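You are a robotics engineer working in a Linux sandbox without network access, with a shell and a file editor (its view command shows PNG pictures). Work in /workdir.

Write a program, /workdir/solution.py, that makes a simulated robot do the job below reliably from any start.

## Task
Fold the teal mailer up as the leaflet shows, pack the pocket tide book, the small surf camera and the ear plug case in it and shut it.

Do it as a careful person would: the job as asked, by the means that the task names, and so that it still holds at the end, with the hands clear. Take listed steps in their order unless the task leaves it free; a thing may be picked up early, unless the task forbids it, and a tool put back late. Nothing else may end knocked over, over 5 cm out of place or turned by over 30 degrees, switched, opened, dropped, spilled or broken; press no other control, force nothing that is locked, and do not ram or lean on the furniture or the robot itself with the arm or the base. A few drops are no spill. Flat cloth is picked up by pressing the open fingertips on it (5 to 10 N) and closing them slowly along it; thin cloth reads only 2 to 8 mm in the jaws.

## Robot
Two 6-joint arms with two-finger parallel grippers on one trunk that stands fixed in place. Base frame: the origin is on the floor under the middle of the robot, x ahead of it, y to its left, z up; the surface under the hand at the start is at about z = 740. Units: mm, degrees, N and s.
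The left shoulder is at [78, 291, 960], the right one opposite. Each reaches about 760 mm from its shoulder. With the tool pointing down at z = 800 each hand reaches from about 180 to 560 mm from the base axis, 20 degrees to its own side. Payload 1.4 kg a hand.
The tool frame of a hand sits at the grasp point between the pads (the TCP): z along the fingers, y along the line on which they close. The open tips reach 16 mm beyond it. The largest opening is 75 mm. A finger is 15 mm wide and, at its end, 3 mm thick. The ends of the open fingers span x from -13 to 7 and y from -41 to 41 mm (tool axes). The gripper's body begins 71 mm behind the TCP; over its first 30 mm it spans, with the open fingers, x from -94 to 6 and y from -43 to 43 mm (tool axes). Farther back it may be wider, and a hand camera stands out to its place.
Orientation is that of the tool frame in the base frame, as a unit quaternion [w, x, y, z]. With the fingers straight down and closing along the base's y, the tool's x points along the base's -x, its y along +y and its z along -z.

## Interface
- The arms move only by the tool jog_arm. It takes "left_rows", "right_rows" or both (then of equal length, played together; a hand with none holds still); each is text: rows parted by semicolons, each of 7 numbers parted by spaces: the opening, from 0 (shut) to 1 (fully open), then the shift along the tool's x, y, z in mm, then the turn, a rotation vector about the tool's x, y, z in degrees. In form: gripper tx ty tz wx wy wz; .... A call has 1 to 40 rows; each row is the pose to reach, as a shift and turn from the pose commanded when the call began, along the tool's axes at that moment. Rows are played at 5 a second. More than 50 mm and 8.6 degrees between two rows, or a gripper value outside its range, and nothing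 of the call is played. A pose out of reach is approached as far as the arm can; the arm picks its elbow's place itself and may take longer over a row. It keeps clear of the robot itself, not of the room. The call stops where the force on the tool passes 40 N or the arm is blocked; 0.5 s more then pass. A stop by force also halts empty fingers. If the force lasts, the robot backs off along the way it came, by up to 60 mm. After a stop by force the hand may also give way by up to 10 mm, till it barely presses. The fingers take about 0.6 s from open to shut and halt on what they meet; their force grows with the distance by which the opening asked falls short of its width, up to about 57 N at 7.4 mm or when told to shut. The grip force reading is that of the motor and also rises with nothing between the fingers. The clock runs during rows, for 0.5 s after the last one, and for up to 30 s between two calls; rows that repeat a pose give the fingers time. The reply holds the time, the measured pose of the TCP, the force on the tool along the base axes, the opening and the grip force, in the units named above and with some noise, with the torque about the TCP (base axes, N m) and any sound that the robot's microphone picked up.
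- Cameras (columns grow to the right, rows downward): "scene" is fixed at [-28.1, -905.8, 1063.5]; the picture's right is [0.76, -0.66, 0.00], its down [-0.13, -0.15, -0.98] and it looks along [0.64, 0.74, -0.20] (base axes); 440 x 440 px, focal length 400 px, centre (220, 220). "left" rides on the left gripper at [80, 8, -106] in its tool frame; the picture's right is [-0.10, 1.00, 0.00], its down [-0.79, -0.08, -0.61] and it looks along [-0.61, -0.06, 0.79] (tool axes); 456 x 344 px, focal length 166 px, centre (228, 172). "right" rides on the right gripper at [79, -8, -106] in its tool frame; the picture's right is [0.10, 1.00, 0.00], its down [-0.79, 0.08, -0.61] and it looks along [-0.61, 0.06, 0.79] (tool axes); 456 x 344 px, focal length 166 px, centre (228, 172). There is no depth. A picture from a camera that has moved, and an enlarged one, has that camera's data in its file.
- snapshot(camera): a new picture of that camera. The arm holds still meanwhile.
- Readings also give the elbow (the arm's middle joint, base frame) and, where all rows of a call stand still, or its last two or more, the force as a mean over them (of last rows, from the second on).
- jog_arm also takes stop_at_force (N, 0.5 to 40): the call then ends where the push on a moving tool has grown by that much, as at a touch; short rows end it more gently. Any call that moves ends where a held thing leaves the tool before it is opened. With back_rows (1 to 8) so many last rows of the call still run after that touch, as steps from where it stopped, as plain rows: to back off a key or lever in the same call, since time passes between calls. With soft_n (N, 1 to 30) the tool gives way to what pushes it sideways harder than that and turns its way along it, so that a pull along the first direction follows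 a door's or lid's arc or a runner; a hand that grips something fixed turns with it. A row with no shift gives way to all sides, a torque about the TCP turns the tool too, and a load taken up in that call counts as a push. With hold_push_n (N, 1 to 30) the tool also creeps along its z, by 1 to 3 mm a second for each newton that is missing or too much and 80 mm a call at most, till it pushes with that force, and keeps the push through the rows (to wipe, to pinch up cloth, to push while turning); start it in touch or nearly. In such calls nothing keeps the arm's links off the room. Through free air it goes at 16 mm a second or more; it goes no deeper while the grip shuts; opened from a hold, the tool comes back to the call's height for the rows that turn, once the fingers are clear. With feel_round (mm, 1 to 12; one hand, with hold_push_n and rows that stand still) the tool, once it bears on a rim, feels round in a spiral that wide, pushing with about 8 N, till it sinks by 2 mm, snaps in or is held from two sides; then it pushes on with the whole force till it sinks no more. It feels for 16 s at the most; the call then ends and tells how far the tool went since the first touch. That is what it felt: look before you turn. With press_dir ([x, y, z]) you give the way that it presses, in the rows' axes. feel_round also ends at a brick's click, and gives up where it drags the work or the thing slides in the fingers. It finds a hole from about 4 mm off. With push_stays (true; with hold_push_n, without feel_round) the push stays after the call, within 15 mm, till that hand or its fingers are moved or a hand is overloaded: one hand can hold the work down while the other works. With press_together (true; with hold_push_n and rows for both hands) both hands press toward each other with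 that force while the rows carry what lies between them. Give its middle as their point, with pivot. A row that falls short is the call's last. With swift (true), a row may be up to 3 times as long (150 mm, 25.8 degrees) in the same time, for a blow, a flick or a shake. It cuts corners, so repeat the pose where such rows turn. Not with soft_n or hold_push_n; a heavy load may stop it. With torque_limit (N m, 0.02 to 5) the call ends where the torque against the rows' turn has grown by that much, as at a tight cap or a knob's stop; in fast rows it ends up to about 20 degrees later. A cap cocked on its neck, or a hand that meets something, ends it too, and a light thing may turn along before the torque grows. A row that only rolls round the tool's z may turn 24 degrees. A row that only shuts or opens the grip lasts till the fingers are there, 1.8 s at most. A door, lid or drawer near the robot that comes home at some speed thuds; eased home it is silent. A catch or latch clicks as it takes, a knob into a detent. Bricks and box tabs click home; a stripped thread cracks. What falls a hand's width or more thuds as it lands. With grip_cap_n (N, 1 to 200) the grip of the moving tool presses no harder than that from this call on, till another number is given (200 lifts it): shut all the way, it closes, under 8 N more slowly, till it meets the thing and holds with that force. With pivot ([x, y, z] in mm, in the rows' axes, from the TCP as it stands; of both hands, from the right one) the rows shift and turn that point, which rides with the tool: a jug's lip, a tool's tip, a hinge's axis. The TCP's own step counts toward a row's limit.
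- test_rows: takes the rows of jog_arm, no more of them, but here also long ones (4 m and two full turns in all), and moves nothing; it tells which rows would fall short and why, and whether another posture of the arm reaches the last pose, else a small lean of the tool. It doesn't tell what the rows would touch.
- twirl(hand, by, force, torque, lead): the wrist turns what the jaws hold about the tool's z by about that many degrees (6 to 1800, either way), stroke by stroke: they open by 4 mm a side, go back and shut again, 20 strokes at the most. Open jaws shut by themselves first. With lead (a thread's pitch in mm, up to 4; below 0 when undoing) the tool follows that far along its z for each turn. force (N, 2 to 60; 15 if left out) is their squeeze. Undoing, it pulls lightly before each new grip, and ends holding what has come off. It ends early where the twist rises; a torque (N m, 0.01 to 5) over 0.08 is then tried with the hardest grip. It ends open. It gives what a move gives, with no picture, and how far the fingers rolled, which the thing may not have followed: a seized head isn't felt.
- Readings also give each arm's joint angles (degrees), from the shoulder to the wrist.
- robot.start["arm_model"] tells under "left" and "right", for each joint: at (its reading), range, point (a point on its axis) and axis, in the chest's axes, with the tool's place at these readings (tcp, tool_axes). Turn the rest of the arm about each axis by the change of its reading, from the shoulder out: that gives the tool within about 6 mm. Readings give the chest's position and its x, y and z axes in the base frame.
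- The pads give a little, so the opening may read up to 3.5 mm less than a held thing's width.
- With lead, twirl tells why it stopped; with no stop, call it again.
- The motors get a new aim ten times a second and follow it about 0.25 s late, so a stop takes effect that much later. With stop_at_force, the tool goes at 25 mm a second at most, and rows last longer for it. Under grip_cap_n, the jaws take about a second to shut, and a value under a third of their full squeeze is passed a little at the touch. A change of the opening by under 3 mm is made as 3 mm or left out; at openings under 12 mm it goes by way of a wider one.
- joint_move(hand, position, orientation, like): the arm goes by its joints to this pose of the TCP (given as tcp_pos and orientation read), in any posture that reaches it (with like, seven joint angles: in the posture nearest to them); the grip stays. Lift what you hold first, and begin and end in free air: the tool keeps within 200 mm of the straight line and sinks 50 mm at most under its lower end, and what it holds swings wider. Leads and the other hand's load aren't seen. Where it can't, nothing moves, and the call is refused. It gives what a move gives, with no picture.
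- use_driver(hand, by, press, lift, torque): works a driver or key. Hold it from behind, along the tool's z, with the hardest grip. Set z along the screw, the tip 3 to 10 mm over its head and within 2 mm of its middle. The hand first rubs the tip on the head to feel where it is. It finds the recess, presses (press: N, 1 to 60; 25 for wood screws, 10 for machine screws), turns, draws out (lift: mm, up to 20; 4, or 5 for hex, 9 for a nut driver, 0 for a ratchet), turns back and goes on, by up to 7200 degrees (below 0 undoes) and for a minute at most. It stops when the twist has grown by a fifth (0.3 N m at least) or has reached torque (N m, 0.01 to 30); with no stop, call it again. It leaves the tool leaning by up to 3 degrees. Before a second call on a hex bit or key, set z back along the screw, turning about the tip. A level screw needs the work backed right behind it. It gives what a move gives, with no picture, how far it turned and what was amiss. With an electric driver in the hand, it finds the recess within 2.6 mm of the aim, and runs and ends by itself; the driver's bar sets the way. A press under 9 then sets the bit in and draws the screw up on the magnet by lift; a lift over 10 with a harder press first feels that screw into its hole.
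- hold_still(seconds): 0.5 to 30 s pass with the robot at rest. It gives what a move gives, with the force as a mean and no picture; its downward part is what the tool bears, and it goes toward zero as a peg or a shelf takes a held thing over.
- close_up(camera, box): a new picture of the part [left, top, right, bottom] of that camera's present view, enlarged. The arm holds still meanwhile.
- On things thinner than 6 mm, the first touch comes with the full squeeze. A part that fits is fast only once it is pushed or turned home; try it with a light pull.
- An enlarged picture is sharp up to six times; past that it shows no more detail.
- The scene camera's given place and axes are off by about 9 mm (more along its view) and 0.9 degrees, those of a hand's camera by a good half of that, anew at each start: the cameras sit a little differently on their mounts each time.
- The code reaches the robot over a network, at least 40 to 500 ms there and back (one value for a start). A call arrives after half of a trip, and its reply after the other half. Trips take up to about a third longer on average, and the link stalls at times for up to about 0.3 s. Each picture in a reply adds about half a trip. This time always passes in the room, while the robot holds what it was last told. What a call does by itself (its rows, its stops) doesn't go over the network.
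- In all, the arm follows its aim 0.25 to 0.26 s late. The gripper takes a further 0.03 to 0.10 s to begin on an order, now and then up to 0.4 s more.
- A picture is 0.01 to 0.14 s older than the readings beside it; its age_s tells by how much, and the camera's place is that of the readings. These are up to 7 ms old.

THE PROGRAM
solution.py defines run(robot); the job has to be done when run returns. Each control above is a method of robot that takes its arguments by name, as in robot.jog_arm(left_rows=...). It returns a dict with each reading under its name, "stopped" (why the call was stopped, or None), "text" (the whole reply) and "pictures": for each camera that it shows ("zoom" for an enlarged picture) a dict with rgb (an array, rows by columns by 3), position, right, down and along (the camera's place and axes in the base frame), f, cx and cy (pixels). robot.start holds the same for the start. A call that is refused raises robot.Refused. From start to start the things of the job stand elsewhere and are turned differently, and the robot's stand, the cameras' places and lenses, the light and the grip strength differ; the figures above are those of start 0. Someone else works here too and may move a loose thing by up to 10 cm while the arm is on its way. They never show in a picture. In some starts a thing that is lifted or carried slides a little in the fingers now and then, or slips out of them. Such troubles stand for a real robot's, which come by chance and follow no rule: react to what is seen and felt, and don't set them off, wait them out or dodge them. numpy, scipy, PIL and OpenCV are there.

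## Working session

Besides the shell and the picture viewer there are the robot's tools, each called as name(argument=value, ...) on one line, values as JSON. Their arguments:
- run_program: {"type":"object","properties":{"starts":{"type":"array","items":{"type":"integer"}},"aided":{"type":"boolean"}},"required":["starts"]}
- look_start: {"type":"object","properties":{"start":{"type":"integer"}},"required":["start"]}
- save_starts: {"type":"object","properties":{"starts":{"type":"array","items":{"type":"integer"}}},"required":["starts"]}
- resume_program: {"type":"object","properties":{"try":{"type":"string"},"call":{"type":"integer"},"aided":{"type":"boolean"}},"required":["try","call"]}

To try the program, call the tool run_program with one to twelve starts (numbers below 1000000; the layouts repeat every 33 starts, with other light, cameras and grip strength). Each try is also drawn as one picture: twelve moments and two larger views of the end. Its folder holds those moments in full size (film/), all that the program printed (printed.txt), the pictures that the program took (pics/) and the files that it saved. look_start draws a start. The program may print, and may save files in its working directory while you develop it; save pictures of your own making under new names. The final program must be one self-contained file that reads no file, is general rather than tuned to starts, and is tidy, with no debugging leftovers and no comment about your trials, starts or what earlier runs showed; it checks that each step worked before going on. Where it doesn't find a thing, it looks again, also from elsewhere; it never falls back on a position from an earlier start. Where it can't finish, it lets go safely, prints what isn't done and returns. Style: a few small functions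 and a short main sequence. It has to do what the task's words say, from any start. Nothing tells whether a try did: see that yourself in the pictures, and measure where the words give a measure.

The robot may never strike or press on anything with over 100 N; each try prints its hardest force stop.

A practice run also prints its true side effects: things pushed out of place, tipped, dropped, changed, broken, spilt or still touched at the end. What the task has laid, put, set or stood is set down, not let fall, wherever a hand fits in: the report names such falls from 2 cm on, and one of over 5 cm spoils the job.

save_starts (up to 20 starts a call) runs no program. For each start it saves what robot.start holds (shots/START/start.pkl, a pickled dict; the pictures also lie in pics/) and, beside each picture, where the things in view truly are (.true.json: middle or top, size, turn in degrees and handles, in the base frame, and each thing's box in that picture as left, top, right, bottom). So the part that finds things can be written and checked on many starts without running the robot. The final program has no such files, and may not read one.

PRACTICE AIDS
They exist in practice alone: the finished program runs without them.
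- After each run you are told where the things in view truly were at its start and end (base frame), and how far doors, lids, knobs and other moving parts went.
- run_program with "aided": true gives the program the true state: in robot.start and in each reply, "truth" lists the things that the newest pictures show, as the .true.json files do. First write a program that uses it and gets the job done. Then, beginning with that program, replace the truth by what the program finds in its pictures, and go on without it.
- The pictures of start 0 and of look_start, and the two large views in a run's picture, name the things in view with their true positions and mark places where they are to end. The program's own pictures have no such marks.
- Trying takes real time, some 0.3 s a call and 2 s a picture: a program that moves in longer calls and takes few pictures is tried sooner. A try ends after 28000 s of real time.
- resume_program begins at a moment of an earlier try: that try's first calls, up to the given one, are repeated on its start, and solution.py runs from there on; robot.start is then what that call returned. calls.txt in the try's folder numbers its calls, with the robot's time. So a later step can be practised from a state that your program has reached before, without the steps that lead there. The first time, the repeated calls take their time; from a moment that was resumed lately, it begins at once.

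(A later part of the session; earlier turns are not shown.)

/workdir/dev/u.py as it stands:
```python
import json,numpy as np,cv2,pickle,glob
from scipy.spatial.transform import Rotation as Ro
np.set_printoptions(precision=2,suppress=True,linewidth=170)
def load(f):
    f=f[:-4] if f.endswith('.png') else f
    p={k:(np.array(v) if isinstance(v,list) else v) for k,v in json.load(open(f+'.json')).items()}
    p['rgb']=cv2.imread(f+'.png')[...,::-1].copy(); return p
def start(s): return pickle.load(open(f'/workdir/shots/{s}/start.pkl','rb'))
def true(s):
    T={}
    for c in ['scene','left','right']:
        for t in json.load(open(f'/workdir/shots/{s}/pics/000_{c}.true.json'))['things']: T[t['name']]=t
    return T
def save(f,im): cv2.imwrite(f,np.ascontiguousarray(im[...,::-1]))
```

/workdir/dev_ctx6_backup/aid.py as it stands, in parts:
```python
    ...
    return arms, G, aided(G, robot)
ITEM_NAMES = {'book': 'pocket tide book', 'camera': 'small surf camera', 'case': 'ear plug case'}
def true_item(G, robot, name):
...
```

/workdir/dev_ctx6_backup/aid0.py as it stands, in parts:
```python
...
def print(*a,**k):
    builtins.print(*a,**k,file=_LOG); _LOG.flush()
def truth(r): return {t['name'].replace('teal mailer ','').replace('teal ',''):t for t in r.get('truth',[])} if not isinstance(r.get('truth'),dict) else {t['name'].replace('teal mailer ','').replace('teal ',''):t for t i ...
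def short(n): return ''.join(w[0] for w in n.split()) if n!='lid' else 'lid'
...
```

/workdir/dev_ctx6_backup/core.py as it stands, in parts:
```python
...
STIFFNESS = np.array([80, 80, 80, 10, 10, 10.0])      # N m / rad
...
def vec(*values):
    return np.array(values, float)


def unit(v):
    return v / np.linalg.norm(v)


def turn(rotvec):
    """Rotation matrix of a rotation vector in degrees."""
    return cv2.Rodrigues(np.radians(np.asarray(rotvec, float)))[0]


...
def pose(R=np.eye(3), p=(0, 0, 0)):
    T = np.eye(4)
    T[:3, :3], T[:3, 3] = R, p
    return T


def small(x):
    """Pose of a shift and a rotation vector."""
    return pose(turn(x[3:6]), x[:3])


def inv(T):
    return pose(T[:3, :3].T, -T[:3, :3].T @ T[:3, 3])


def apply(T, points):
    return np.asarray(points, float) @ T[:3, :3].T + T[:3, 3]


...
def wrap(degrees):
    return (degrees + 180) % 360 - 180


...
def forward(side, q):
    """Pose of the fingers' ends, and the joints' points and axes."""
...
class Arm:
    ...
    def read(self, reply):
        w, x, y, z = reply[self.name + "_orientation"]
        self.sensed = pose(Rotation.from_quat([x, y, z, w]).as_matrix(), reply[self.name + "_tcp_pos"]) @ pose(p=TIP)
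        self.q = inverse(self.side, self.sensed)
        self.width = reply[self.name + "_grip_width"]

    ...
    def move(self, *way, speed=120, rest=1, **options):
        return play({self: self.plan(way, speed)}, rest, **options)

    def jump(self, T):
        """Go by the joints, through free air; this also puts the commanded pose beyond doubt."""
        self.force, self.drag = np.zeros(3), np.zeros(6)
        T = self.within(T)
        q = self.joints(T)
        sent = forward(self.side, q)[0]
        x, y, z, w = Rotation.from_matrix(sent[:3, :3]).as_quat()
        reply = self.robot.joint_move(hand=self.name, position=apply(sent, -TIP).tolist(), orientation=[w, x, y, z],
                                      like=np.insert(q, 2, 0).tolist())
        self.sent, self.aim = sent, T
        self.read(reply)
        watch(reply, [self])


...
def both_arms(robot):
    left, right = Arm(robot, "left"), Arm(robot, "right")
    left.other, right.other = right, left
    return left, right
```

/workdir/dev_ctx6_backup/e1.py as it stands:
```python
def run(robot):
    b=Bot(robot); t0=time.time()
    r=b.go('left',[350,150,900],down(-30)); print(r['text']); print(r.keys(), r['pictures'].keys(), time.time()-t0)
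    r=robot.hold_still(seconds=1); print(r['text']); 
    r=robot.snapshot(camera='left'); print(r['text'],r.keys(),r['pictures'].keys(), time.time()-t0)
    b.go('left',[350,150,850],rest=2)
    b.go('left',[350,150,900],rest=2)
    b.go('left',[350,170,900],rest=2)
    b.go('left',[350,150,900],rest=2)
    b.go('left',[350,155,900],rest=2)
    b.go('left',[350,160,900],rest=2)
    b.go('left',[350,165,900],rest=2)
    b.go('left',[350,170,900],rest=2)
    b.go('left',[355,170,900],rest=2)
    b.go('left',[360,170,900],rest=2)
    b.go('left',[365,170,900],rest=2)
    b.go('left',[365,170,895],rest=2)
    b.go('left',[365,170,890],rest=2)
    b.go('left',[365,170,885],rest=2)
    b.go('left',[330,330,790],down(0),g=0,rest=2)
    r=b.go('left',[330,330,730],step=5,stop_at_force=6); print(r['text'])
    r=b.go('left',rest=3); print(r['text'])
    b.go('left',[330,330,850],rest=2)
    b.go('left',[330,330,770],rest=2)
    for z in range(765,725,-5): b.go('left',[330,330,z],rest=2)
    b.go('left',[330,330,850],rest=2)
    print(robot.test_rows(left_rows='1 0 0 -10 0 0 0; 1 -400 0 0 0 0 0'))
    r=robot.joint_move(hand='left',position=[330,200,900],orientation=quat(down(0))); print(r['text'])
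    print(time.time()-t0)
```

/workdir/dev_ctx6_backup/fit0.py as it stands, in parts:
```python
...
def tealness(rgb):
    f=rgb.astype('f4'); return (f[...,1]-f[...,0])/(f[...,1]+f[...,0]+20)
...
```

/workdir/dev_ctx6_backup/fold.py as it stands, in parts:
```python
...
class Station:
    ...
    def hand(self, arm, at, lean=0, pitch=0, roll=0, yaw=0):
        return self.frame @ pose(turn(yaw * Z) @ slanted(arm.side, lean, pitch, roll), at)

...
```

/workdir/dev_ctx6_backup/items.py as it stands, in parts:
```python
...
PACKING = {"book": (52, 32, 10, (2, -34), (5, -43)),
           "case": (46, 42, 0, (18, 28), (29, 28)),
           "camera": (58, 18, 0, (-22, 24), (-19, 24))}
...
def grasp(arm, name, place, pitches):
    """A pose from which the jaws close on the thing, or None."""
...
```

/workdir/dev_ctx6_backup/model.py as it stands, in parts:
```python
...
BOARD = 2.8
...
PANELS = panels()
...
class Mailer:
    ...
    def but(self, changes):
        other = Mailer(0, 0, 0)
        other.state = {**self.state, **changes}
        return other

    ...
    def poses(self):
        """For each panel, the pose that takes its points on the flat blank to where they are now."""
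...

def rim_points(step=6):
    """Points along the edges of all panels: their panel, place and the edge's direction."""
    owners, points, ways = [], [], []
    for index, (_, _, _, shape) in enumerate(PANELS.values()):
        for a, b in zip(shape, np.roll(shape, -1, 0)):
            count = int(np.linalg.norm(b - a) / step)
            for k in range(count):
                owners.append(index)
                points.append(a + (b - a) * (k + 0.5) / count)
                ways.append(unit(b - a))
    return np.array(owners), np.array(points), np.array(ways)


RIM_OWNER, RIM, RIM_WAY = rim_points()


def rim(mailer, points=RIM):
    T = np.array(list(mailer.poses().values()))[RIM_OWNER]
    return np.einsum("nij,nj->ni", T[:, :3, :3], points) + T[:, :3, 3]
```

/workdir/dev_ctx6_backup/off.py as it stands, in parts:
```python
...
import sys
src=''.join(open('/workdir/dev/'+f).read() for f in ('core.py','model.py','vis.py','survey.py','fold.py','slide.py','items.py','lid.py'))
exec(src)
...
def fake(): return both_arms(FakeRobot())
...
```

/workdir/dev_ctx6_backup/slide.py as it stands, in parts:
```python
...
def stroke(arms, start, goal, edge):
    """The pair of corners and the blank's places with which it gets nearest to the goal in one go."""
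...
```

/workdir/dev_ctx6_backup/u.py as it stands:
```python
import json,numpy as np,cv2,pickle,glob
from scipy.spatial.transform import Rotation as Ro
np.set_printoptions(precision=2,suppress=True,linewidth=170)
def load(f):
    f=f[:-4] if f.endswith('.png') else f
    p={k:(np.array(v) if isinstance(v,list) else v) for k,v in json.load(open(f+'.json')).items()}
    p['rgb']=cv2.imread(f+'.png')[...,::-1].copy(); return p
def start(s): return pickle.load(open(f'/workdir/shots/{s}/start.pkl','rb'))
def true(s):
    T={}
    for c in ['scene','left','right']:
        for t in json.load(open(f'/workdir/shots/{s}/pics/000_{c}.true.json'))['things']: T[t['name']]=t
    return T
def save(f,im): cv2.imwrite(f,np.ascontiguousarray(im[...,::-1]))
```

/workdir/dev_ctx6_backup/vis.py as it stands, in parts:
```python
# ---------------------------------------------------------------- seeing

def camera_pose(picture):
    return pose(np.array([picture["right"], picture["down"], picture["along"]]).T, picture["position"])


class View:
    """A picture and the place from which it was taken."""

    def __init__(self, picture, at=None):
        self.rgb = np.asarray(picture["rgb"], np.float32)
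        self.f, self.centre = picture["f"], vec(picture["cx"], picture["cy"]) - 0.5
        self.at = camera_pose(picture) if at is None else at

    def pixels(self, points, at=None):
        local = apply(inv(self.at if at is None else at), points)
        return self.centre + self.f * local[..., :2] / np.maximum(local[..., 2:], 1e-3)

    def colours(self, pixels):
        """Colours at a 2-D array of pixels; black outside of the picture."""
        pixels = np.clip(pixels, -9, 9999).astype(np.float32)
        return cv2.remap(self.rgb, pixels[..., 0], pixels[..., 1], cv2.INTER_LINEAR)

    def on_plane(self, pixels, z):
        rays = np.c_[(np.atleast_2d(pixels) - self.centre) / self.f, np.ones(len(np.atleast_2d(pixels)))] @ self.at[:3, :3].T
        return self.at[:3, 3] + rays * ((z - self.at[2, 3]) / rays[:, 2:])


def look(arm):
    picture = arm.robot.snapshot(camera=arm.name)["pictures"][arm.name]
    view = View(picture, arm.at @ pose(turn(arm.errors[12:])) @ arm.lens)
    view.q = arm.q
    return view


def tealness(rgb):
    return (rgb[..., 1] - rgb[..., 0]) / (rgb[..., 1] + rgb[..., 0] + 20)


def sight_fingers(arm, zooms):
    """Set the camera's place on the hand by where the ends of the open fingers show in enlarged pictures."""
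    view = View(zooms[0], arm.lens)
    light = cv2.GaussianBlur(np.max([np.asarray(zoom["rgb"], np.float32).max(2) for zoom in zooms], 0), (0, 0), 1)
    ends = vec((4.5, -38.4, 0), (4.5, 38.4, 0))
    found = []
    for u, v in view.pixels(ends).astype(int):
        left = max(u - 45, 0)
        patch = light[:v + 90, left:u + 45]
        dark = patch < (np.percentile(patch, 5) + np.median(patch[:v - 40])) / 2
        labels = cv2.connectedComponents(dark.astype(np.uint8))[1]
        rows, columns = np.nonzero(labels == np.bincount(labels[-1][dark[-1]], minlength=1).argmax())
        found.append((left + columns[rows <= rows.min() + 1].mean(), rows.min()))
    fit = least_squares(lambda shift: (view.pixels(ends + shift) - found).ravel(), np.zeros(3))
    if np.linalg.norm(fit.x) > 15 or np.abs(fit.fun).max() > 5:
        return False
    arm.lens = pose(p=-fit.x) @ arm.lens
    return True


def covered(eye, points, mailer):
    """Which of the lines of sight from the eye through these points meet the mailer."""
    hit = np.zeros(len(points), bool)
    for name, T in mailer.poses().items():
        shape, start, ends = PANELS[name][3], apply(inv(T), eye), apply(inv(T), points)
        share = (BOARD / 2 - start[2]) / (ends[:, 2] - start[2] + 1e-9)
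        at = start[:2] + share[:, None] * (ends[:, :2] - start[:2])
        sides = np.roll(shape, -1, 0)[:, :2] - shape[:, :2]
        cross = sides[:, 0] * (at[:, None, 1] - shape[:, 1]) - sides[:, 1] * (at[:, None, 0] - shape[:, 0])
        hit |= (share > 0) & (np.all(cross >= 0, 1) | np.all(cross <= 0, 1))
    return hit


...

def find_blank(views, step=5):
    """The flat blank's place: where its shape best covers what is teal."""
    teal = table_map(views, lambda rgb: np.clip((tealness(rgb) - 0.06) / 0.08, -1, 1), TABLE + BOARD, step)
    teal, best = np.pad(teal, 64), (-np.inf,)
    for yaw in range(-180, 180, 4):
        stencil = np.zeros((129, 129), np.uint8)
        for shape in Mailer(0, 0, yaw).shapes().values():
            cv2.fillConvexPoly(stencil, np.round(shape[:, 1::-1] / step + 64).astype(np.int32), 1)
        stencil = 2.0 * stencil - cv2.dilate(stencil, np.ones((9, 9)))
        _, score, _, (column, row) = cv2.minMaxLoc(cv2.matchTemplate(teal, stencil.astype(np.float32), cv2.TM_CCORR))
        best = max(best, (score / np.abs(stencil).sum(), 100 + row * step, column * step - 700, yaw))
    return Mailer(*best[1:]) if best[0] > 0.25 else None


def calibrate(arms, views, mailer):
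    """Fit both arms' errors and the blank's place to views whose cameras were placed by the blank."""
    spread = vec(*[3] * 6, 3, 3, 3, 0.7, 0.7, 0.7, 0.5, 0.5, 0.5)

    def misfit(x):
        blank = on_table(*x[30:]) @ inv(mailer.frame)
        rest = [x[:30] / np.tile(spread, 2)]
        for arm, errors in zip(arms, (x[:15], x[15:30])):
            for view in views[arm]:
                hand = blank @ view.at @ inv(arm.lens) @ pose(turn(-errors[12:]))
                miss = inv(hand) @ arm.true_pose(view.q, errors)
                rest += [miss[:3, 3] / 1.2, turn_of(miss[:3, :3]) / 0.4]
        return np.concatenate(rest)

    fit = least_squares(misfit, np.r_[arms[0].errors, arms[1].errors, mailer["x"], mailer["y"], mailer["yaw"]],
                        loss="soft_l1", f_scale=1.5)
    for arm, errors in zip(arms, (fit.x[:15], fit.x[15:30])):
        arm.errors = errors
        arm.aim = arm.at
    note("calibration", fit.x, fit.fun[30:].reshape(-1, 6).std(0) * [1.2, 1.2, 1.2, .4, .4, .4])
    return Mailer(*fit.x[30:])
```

View /workdir/v/a.png

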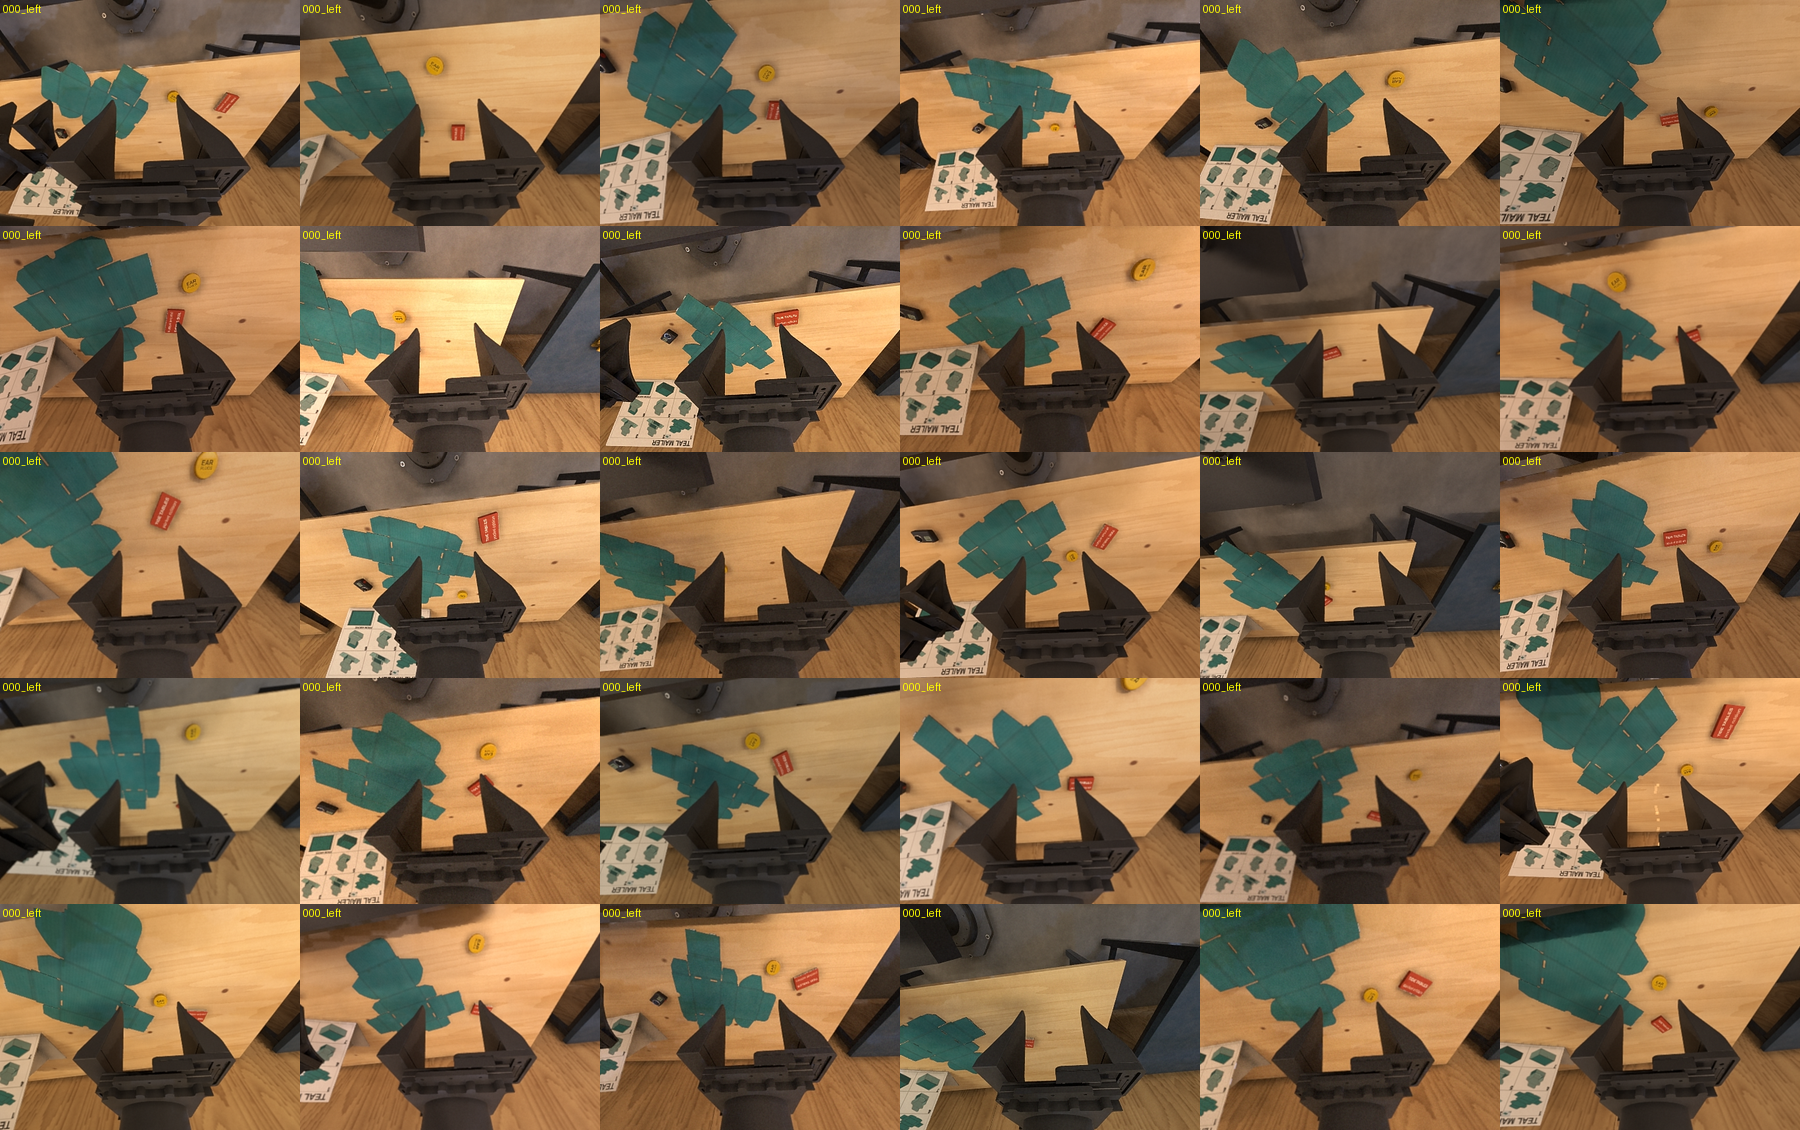

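```bash
cd /workdir/dev; cat > t11.py <<'E'
from off import *
from u import start,true
arms=fake(); L,R=arms
def edge_of(n):
    d=start(n); pts=[]
    for c in ('left','right'):
        v=View(d['pictures'][c]); xs=np.arange(100,480,2.); ys=np.arange(-420,620,20.)
        g=np.stack(np.meshgrid(xs,ys,[740],indexing='ij'),-1)[:,:,0]; col=v.colours(v.pixels(g))
        wood=(col[...,0]>110)&(tealness(col)<-0.05)&(col[...,2]<0.72*col[...,0]); floor=(col.max(2)>20)&(col.max(2)<125)&(np.abs(tealness(col)+.03)<.09)
        for j,y in enumerate(ys):
            i=wood[:,j].argmax()
            if i>8 and floor[i-8:i-4,j].all() and wood[i:i+15,j].all(): pts.append((y,xs[i]))
    if len(pts)<6: return (np.nan,np.nan)
    p=np.array(pts); f=least_squares(lambda x:x[0]+x[1]*p[:,0]-p[:,1],(np.median(p[:,1]),0),loss='cauchy',f_scale=3).x
    return f[0],np.degrees(f[1])
import json; E={}
for n in range(33):
    T=true(n); m=T['teal mailer']; e=edge_of(n); E[n]=e; s='%2d e%.0f/%.0f M%.0f,%.0f,%.0f'%(n,*e,*m['centre'][:2],m['yaw'])
    for name,full,a in (('book','pocket tide book',L),('case','ear plug case',L),('camera','small surf camera',R)):
        t=T.get(full)
        if not t: s+=' ?'; continue
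        p=vec(*t['centre'][:2],t['yaw']); g=grasp(a,name,p,[PACKING[name][1]]) is not None; g2=grasp(a,name,p,[0,10,20,30,38,45]) is not None
        s+=' %s%.0f,%.0f,%.0f r%.0f%s'%(name[:3],*p,np.hypot(p[0]-60,p[1]-300*a.side),'' if g else '+' if g2 else '!!')
    print(s)
json.dump(E,open('edges.json','w'))
E
python3 t11.py
```

```text
 0 e312/-1 M510,-36,142 boo487,432,-22 r447 cas439,225,54 r386 cam601,-334,-12 r542!!
 1 e228/-0 M453,200,-178 boo563,454,177 r526 cas305,400,51 r265+ cam338,-148,-45 r317
 2 e213/0 M398,-26,-48 boo521,270,-7 r462 cas380,239,-33 r326 cam307,-185,-11 r272
 3 e258/-1 M395,125,-108 boo588,416,66 r541 cas589,275,-17 r530 cam556,-96,126 r536
 4 e161/-2 M522,-15,123 boo661,318,-180 r601 cas397,285,-96 r337 cam537,-226,-72 r483
 5 enan/nan M333,43,44 boo524,318,-80 r464 cas499,466,-45 r469 cam343,-202,-120 r299
 6 enan/nan M321,35,-76 boo402,311,-6 r342 cas293,347,110 r238+ cam285,-328,-20 r227
 7 e207/-7 M384,-16,-21 boo490,318,-153 r430 cas346,307,-91 r286+ cam338,-390,-108 r292
 8 e235/4 M474,177,-142 boo391,387,94 r342 cas591,426,-5 r546 cam417,-70,123 r425
 9 enan/nan M394,-67,-76 boo475,265,149 r416 cas301,332,177 r243+ cam335,-362,-117 r282
10 e261/1 M455,133,-82 boo445,435,107 r408 cas537,351,-85 r480 cam388,-269,-25 r329
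11 enan/nan M401,217,-132 boo459,499,111 r446 cas246,299,113 r186!! cam271,-278,-51 r212!!
12 e175/-3 M288,-13,-73 boo371,309,151 r311 cas289,400,84 r250+ cam359,-267,152 r301
13 e255/2 M433,-20,-111 boo356,221,-168 r306 cas655,131,66 r619 cam539,-280,14 r479
14 e222/-2 M392,20,-118 boo580,266,-95 r521!! cas463,360,-7 r407 cam382,-236,124 r328
15 e240/-2 M397,-41,-68 boo405,311,-29 r345 cas463,197,22 r416 cam312,-288,-96 r252+
16 e327/-0 M479,114,-151 boo622,322,131 r562 cas510,353,-17 r453 cam451,-395,-149 r402
17 enan/nan M481,127,56 boo412,414,90 r370 cas472,564,165 r489 cam314,-170,-21 r285
18 e218/-1 M433,79,175 boo633,312,135 r573 cas297,305,-176 r237+ cam420,-291,172 r360
19 e270/-1 M509,-9,52 boo493,333,130 r434 cas367,343,-94 r310 cam524,-267,-146 r465
20 e226/-2 M437,218,-124 boo381,473,22 r365 cas293,377,-38 r245+ cam308,-65,105 r342+
21 enan/nan M506,23,28 boo522,325,86 r463 cas272,409,-27 r238!! cam462,-305,-48 r402
22 e332/-0 M420,56,-75 boo670,356,61 r613!! cas448,497,91 r435 cam629,-203,-35 r577+
23 enan/nan M364,126,129 boo276,466,171 r272!! cas424,378,-74 r372 cam362,-322,63 r303
24 enan/nan M452,-22,56 boo552,341,-101 r494 cas464,215,91 r413 cam290,-381,-108 r244+
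25 enan/nan M475,101,102 boo485,395,-110 r435 cas242,368,-18 r194!! cam286,-301,168 r226
26 e145/-49 M424,158,-13 boo355,539,-66 r380 cas310,417,170 r276+ cam410,-32,-55 r441
27 e229/-0 M455,101,-73 boo501,470,-107 r473 cas529,365,149 r473 cam303,-127,-124 r298+
28 enan/nan M271,6,-79 boo408,387,61 r359 cas426,255,-28 r369 cam339,-356,13 r285
29 enan/nan M320,195,46 boo513,449,33 r477 cas332,451,63 r311+ cam305,-157,69 r284+
30 e220/0 M483,96,152 boo563,404,-107 r514 cas572,274,-31 r513 cam270,-205,107 r230!!
31 e187/-1 M493,-45,3 boo390,302,-81 r330 cas297,187,-124 r263+ cam265,-260,109 r209!!
32 e227/-0 M414,-1,-32 boo373,451,151 r348 cas350,275,128 r291+ cam406,-365,-10 r352
```

```bash
cd /workdir/dev; cat e18.py; cat > t12.py <<'E'
from off import *
from u import start,true
import json
arms=fake(); E=json.load(open('edges.json'))
for n in range(33):
    m=true(n)['teal mailer']; edge=E[str(n)][0]; edge=edge if edge==edge and edge>150 else 185
    p=vec(*m['centre'][:2],m['yaw']); x0=max(edge+140,400); goal=vec(x0,80-(x0-400)*.66,0); s='%2d'%n
    for k in range(8):
        if np.all(np.abs(vec(*(goal-p)[:2],wrap(p[2])))<(15,25,8)): s+=' OK'; break
        aim=goal if abs(wrap(p[2]))<30 else vec(max(x0,405),135,0)
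        c,pl=stroke(arms,p,aim,edge)
        if c is None: s+=' STUCK'; break
        p=pl[-1]; s+=' (%.0f %.0f %.0f)'%(p[0],p[1],wrap(p[2]))
    print(s)
E
time python3 t12.py
```

```text
def run(robot):
    arms, G, m = boot18(robot); L, R = arms
    for a in arms: park(a)
    edge = 205
    for name, arm, y in (('case', L, 645), ('camera', R, -340)):
        T = grasp(arm, name, true_item(G, robot, name))
        note(name, pick(arm, T, SIZES[name][1]))
        goal = pose(slanted(arm.side, 0, np.degrees(np.arccos(-T[2, 2]))), (320, y, TABLE + 3))
        arm.move((raised(T, 18), 0), (raised(goal, 18), 0))
        put(arm, goal); park(arm)
    for k in range(5):
        m = aided(G, robot); start = vec(m['x'], m['y'], m['yaw']); goal = vec(370, 110, 0)
        if np.linalg.norm(start[:2] - goal[:2]) < 20 and abs(wrap(start[2])) < 6: break
        corners, places = stroke(arms, start, goal, edge)
        note(corners, places[-1])
        slide(arms, corners, places, edge)
        for a in arms: park(a)
 0 (452 135 92) (452 135 14) STUCK
 1 (405 135 -128) (405 135 0) (400 80 0) OK
 2 (405 135 0) (400 80 0) OK
 3 (405 135 0) (400 80 0) OK
 4 (405 135 0) (400 80 0) OK
 5 (405 135 0) (400 80 0) OK
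 6 (405 135 0) (400 80 0) OK
 7 (400 80 0) OK
 8 (405 135 -92) (405 135 -0) (400 80 0) OK
 9 (405 135 0) (400 80 0) OK
10 (405 135 0) (401 79 0) OK
11 (405 135 -82) (405 135 0) (400 80 0) OK
12 (405 135 0) (400 80 0) OK
13 (405 135 -5) (400 80 0) OK
14 (405 135 -0) (400 80 0) OK
15 (405 135 -0) (400 80 0) OK
16 (467 135 -101) (467 135 -5) (467 36 0) OK
17 (405 135 0) (400 80 0) OK
18 (405 135 125) (405 135 0) (400 80 0) OK
19 (410 135 14) (410 73 14) STUCK
20 (405 135 0) (400 80 0) OK
21 (400 80 0) OK
22 (472 135 -9) (472 33 0) OK
23 (405 135 0) (400 80 0) OK
24 (405 135 0) (400 80 0) OK
25 (405 135 -0) (400 80 0) OK
26 (400 80 0) OK
27 (405 135 0) (400 80 0) OK
28 (405 135 0) (400 80 0) OK
29 (405 135 0) (400 80 0) OK
30 (405 135 102) (405 135 -0) (400 80 0) OK
31 (400 80 0) OK
32 (405 135 0) (400 80 0) OK
real	0m11.163s
user	0m10.953s
sys	0m0.175s
```

```bash
cd /workdir/dev; python3 - <<'E'
s=open('core.py').read()
s=s.replace('''    def jump(self, T):''','''    def follow(self, *way, speed=60, limit=3):
        """Push along way points (pose, opening, force) one by one, adding the force that the hand's lag calls for."""
        extra = np.zeros(3)
        for T, opening, force in way:
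            self.move((T, opening, force + extra), speed=speed)
            _, points, axes = forward(self.side, self.q)
            levers = np.cross(axes, self.sensed[:3, 3] - points)
            extra = extra + 0.6 * np.linalg.solve(levers.T / STIFFNESS @ levers / 1000, (self.aim - self.at)[:3, 3])
            extra *= limit / max(np.linalg.norm(extra), limit)

    def jump(self, T):''')
open('core.py','w').write(s)

s=open('model.py').read()
a=s.index('def rim_points')
s=s[:a]+'''def rim_points(step=6):
    """Points along the edges of all panels: their panel, place, and the way out of the panel."""
    owners, points, outs = [], [], []
    for index, (_, _, _, shape) in enumerate(PANELS.values()):
        for a, b in zip(shape, np.roll(shape, -1, 0)):
            count, out = int(np.linalg.norm(b - a) / step), unit(np.cross(b - a, Z))
            for k in range(count):
                owners.append(index)
                points.append(a + (b - a) * (k + 0.5) / count)
                outs.append(out * np.sign(out @ (a - shape.mean(0))))
    return np.array(owners), np.array(points), np.array(outs)


RIM_OWNER, RIM, RIM_OUT = rim_points()


def rim(mailer, points=RIM):
    """Where these points, one for each of the rim's, are on the folded mailer."""
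    T = np.array(list(mailer.poses().values()))[RIM_OWNER]
    return np.einsum("nij,...nj->...ni", T[:, :3, :3], points) + T[:, :3, 3]


'''
open('model.py','w').write(s)

s=open('vis.py').read()
sight=s[s.index('def sight_fingers'):s.index('def covered')]
calib=s[s.index('def calibrate'):]
s='''# ---------------------------------------------------------------- seeing

WHOLE, UPPER = (0, 0, 456, 344), (114, 0, 342, 172)     # parts of a hand camera's view; the upper is free of the hand


def camera_pose(picture):
    return pose(np.array([picture["right"], picture["down"], picture["along"]]).T, picture["position"])


class View:
    """A picture and the place from which it was taken."""

    def __init__(self, picture, at):
        self.rgb = np.array(picture["rgb"], np.float32)
        self.f, self.centre, self.at = picture["f"], vec(picture["cx"], picture["cy"]) - 0.5, at

    def pixels(self, points, at=None):
        local = apply(inv(self.at if at is None else at), points)
        return self.centre + self.f * local[..., :2] / np.maximum(local[..., 2:], 1e-3)

    def colours(self, pixels):
        """Colours at a 2-D array of pixels; NaN outside of the picture and on the hand."""
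        pixels = np.clip(pixels, -9, 9999).astype(np.float32)
        return cv2.remap(self.rgb, pixels[..., 0], pixels[..., 1], cv2.INTER_LINEAR, borderValue=(np.nan,) * 3)

    def on_plane(self, pixel, z):
        ray = self.at[:3, :3] @ vec(*(pixel - self.centre) / self.f, 1)
        return self.at[:3, 3] + ray * (z - self.at[2, 3]) / ray[2]


def look(arm, part=WHOLE):
    """What a hand's camera sees, with the hand itself blanked out."""
    if part == WHOLE:
        reply = arm.robot.snapshot(camera=arm.name)
    else:
        reply = arm.robot.close_up(camera=arm.name, box=list(part))
    view = View(reply["pictures"][arm.name if part == WHOLE else "zoom"], arm.at @ pose(turn(arm.errors[12:])) @ arm.lens)
    view.q = arm.q
    finger = vec((8, -3, 3), (-6, -3, 3), (8, 6, 3), (-6, 6, 3), (10, -3, -78), (-95, -3, -78), (10, 32, -78), (10, 24, -50))
    palm = [(x, y, -75) for x in (14, -400) for y in (-64, 64)]
    for shape in (palm, *[(finger + Y * arm.width / 2) * (1, side, 1) for side in (1, -1)]):
        cv2.fillConvexPoly(view.rgb, cv2.convexHull(view.pixels(shape, arm.lens).astype(np.int32)), (np.nan,) * 3)
    return view if keep(view, reply) else view


def tealness(rgb):
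    return (rgb[..., 1] - rgb[..., 0]) / (rgb[..., 1] + rgb[..., 0] + 20)


'''+sight+'''def hidden(eye, points, mailer):
    """Which of these points lie behind a panel of the mailer."""
    hit = np.zeros(len(points), bool)
    for name, T in mailer.poses().items():
        shape, start, ends = PANELS[name][3], apply(inv(T), eye), apply(inv(T), points)
        share = (BOARD / 2 - start[2]) / (ends[:, 2] - start[2] + 1e-9)
        at = start[:2] + share[:, None] * (ends[:, :2] - start[:2])
        sides = np.roll(shape, -1, 0)[:, :2] - shape[:, :2]
        cross = sides[:, 0] * (at[:, None, 1] - shape[:, 1]) - sides[:, 1] * (at[:, None, 0] - shape[:, 0])
        hit |= (share > 0) & (share < 0.995) & (np.all(cross >= 0, 1) | np.all(cross <= 0, 1))
    return hit


def trace(view, mailer, span):
    """Match the panels' edges to borders of teal at most span pixels off.

    For each rim point: its place on the face in view, the border's pixel and normal, and the evidence (-1 to 1)."""
    eye = view.at[:3, 3]
    points, above = rim(mailer, np.array([RIM, RIM + Z]))
    face = RIM + np.sign(np.sum((above - points) * (eye - points), 1))[:, None] * Z * BOARD / 2
    pixels, along, within = view.pixels(rim(mailer, np.array([face, face + np.cross(RIM_OUT, Z), face - 4 * RIM_OUT])))
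    normals = (along - pixels)[:, ::-1] * (1, -1)
    normals *= np.sign(np.sum(normals * (pixels - within), 1))[:, None] / (np.linalg.norm(normals, axis=1, keepdims=True) + 1e-9)
    width = max(int(span * 0.7), 4)
    steps = np.arange(-2 * span - width, 2 * span + width) / 2 + 0.25
    colours = view.colours(pixels[:, None] + steps[:, None] * normals[:, None])
    seen = ~np.isnan(colours).any((1, 2)) & ~hidden(eye, rim(mailer, face), mailer)
    means = np.lib.stride_tricks.sliding_window_view(np.nan_to_num(colours), width, 1).mean(-1)
    inner, outer = means[:, :-width], means[:, width:]
    offsets = np.arange(-2 * span, 2 * span + 1) / 2
    drop = np.clip((tealness(inner) - tealness(outer) - 0.08) / 0.1, 0, 1) * (tealness(inner) > 0.08)
    step = np.maximum((inner - outer) @ vec(-1, 1, 0), 0) * drop
    best = (step * (1 - 0.7 * (offsets / span) ** 2)).argmax(1)
    peak = np.maximum(step - 0.7 * step[np.arange(len(best)), best, None], 0) * (np.abs(offsets - offsets[best, None]) <= width / 2)
    offset = peak @ offsets / (peak.sum(1) + 1e-9)
    evidence = drop[np.arange(len(best)), best] * (1 - (offset / span) ** 2) - (tealness(inner).max(1) < 0.08)
    return face, pixels + offset[:, None] * normals, normals, evidence * seen


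def misses(view, mailer, traced, at):
    """By how many pixels the edges miss the borders that they were matched to."""
    face, found, normals, evidence = traced
    return np.sum((view.pixels(rim(mailer, face), at) - found) * normals, 1)[evidence > 0.2]


def place_camera(view, mailer):
    """Find where the camera truly is by the mailer's edges, and tell how many points agree."""
    for span in (24, 14, 8, 5, 3):
        traced = trace(view, mailer, span)
        if np.sum(traced[3] > 0.2) < 20:
            return 0
        fit = least_squares(lambda x: misses(view, mailer, traced, view.at @ small(x)), np.zeros(6), loss="cauchy", f_scale=span / 6)
        view.at = view.at @ small(fit.x)
    return int(np.sum(np.abs(fit.fun) < 0.7))


def refine(views, mailer, creases, spans):
    """Fit the mailer's place and these creases to the nearest borders, letting each camera turn a little."""
    names = ["x", "y", "yaw", *creases]
    for span in spans:
        traces, start = [trace(view, mailer, span) for view in views], vec(*[mailer[name] for name in names])

        def misfit(x):
            moved, turns = mailer.but(dict(zip(names, start + x))), x[len(names):].reshape(-1, 3)
            return np.concatenate([x[:len(names)] / 20, turns.ravel() * 3] + [
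                misses(view, moved, traced, view.at @ pose(turn(by))) for view, traced, by in zip(views, traces, turns)])

        start = np.r_[start, np.zeros(3 * len(views))]
        fit = least_squares(misfit, 0 * start, loss="cauchy", f_scale=max(span / 5, 1), max_nfev=12)
        mailer = mailer.but(dict(zip(names, start + fit.x)))
    return mailer


def agreement(views, mailer, span=5):
    return sum(trace(view, mailer, span)[3].sum() for view in views)


def search_place(views, mailer, reach, step):
    """The place, up to reach off, at which most of the mailer's rim shows teal."""
    points, best = apply(inv(mailer.frame), rim(mailer, RIM - 5 * RIM_OUT)[::2]), (-np.inf,)
    shifts = np.stack(np.meshgrid(*[np.arange(-reach, reach + 1, step)] * 2, [0]), -1).reshape(-1, 1, 3)
    for turned in np.arange(-reach, reach + 1, step) / 3:
        moved = apply(mailer.frame @ pose(turn(turned * Z)), points) + shifts
        teal = sum(np.nan_to_num(np.clip((tealness(view.colours(view.pixels(moved))) - 0.12) / 0.08, -1, 0.3)) for view in views)
        scores = teal.mean(1) - np.linalg.norm(shifts[:, 0], axis=1) / 5000 - abs(turned) / 2000
        best = max(best, (scores.max(), *(vec(mailer["x"], mailer["y"], mailer["yaw"] + turned) + shifts[scores.argmax(), 0])))
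    return mailer.but(dict(zip(("x", "y", "yaw"), best[1:])))


def fit_mailer(views, guess, creases):
    """The mailer's place and the angles of these creases, each sought over its whole range."""
    mailer = max((refine(views, start, [], (12, 6)) for start in
                  (guess, search_place(views, search_place(views, guess, 120, 12), 12, 4))), key=lambda m: agreement(views, m))
    for name in creases:
        angles = range(-20, 140, 3) if "ear" in name[0] or "wing" in name[0] or name == "tuck" else range(0, 100, 2)
        mailer = max((mailer.but({name: angle}) for angle in angles), key=lambda m: agreement(views, m))
    return refine(views, mailer, creases, (6, 4))


def table_map(views, feature, z, step):
    """Mean of a colour feature over the views, on a grid at height z: rows along x from 100, columns along y from -700."""
    grid = np.stack(np.meshgrid(np.arange(100, 850, step), np.arange(-700, 900, step), [z], indexing="ij"), -1)[:, :, 0]
    colours = np.array([view.colours(view.pixels(grid)) for view in views])
    seen = ~np.isnan(colours[..., 0])
    return (np.sum(feature(np.nan_to_num(colours)) * seen, 0) / (seen.sum(0) + 0.1)).astype(np.float32)


'''+s[s.index('def find_blank'):s.index('def calibrate')]+calib
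open('vis.py','w').write(s)
E
cat > t13.py <<'E'
from off import *
from u import start,true
import time
def keep(*a): pass
class Still:
    def __init__(s,d): s.start=d
    def snapshot(s,camera): return s.start
def views_at(n):
    arms=both_arms(Still(start(n)))
    for a in arms: a.lens=inv(a.sensed)@camera_pose(a.robot.start['pictures'][a.name])
    return [look(a) for a in arms]
import off; off.keep=keep
if __name__=='__main__':
    tiles=[]
    for n in range(0,33):
        vs=views_at(n); t=time.time(); m=find_blank(vs); T=true(n)['teal mailer']
        if m is None: print(n,None); continue
        e=vec(m['x']-T['centre'][0],m['y']-T['centre'][1],wrap(m['yaw']-T['yaw']))
        c=[place_camera(v,m) for v in vs]
        print(n,e.round(),c,end=' | ')
        if n in (0,8,22):
          for v in vs:
            im=np.nan_to_num(v.rgb,nan=255).astype(np.uint8).copy(); f,p,_,ev=trace(v,m,3)
            for q,w in zip(p,ev):
                if abs(w)>.2: cv2.circle(im,tuple(np.round(q).astype(int)),0,(255,255,0) if w>0 else (255,0,0))
            tiles.append(im)
    cv2.imwrite('/workdir/v/a.png',np.vstack([np.hstack(tiles[0::2]),np.hstack(tiles[1::2])])[...,::-1])
E
time python3 t13.py
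```

```text
0 [-10.   1.   2.] [154, 129] | 1 [-3.  5. -2.] [139, 161] | 2 [-13.   1.   0.] [179, 174] | 3 [-15.   5.   0.] [177, 122] | 4 [-2. 25.  1.] [163, 143] | 5 [ 7. -3.  0.] [121, 145] | 6 [ 4. -5.  0.] [183, 184] | 7 [  11.  121. -143.] [45, 35] | 8 [1. 3. 2.] [155, 119] | 9 [-4.  2.  4.] [173, 187] | 10 [  0. -43.   2.] [98, 43] | 11 [-11.  -2.   4.] [84, 146] | 12 [ 2. -7.  1.] [125, 173] | 13 [-13.   0.  -5.] [166, 200] | 14 [-2.  5. -2.] [73, 162] | 15 [ 23. -14.   0.] [165, 66] | 16 [-14. -14.   3.] [48, 143] | 17 [14.  3.  4.] [184, 54] | 18 [ -8. -14.  -3.] [171, 193] | 19 [-19.  -1.   0.] [137, 154] | 20 [-12.  -3.   0.] [91, 69] | 21 [-6. -3.  0.] [156, 167] | 22 [10. -1. -1.] [138, 48] | 23 [-14.  -6.  -1.] [166, 171] | 24 [ -2. -13.   0.] [147, 184] | 25 [-10.  -6.   2.] [164, 140] | 26 [-9. 12.  1.] [167, 148] | 27 [20. -1.  1.] [93, 51] | 28 [ 4. 19. -1.] [147, 162] | 29 [ 0. 15.  2.] [130, 131] | 30 [ 7. -6.  4.] [149, 95] | 31 [ 2. 20. -3.] [151, 172] | 32 [ -4. -19.   0.] [173, 108] | 
real	0m15.394s
user	0m15.244s
sys	0m0.228s
```

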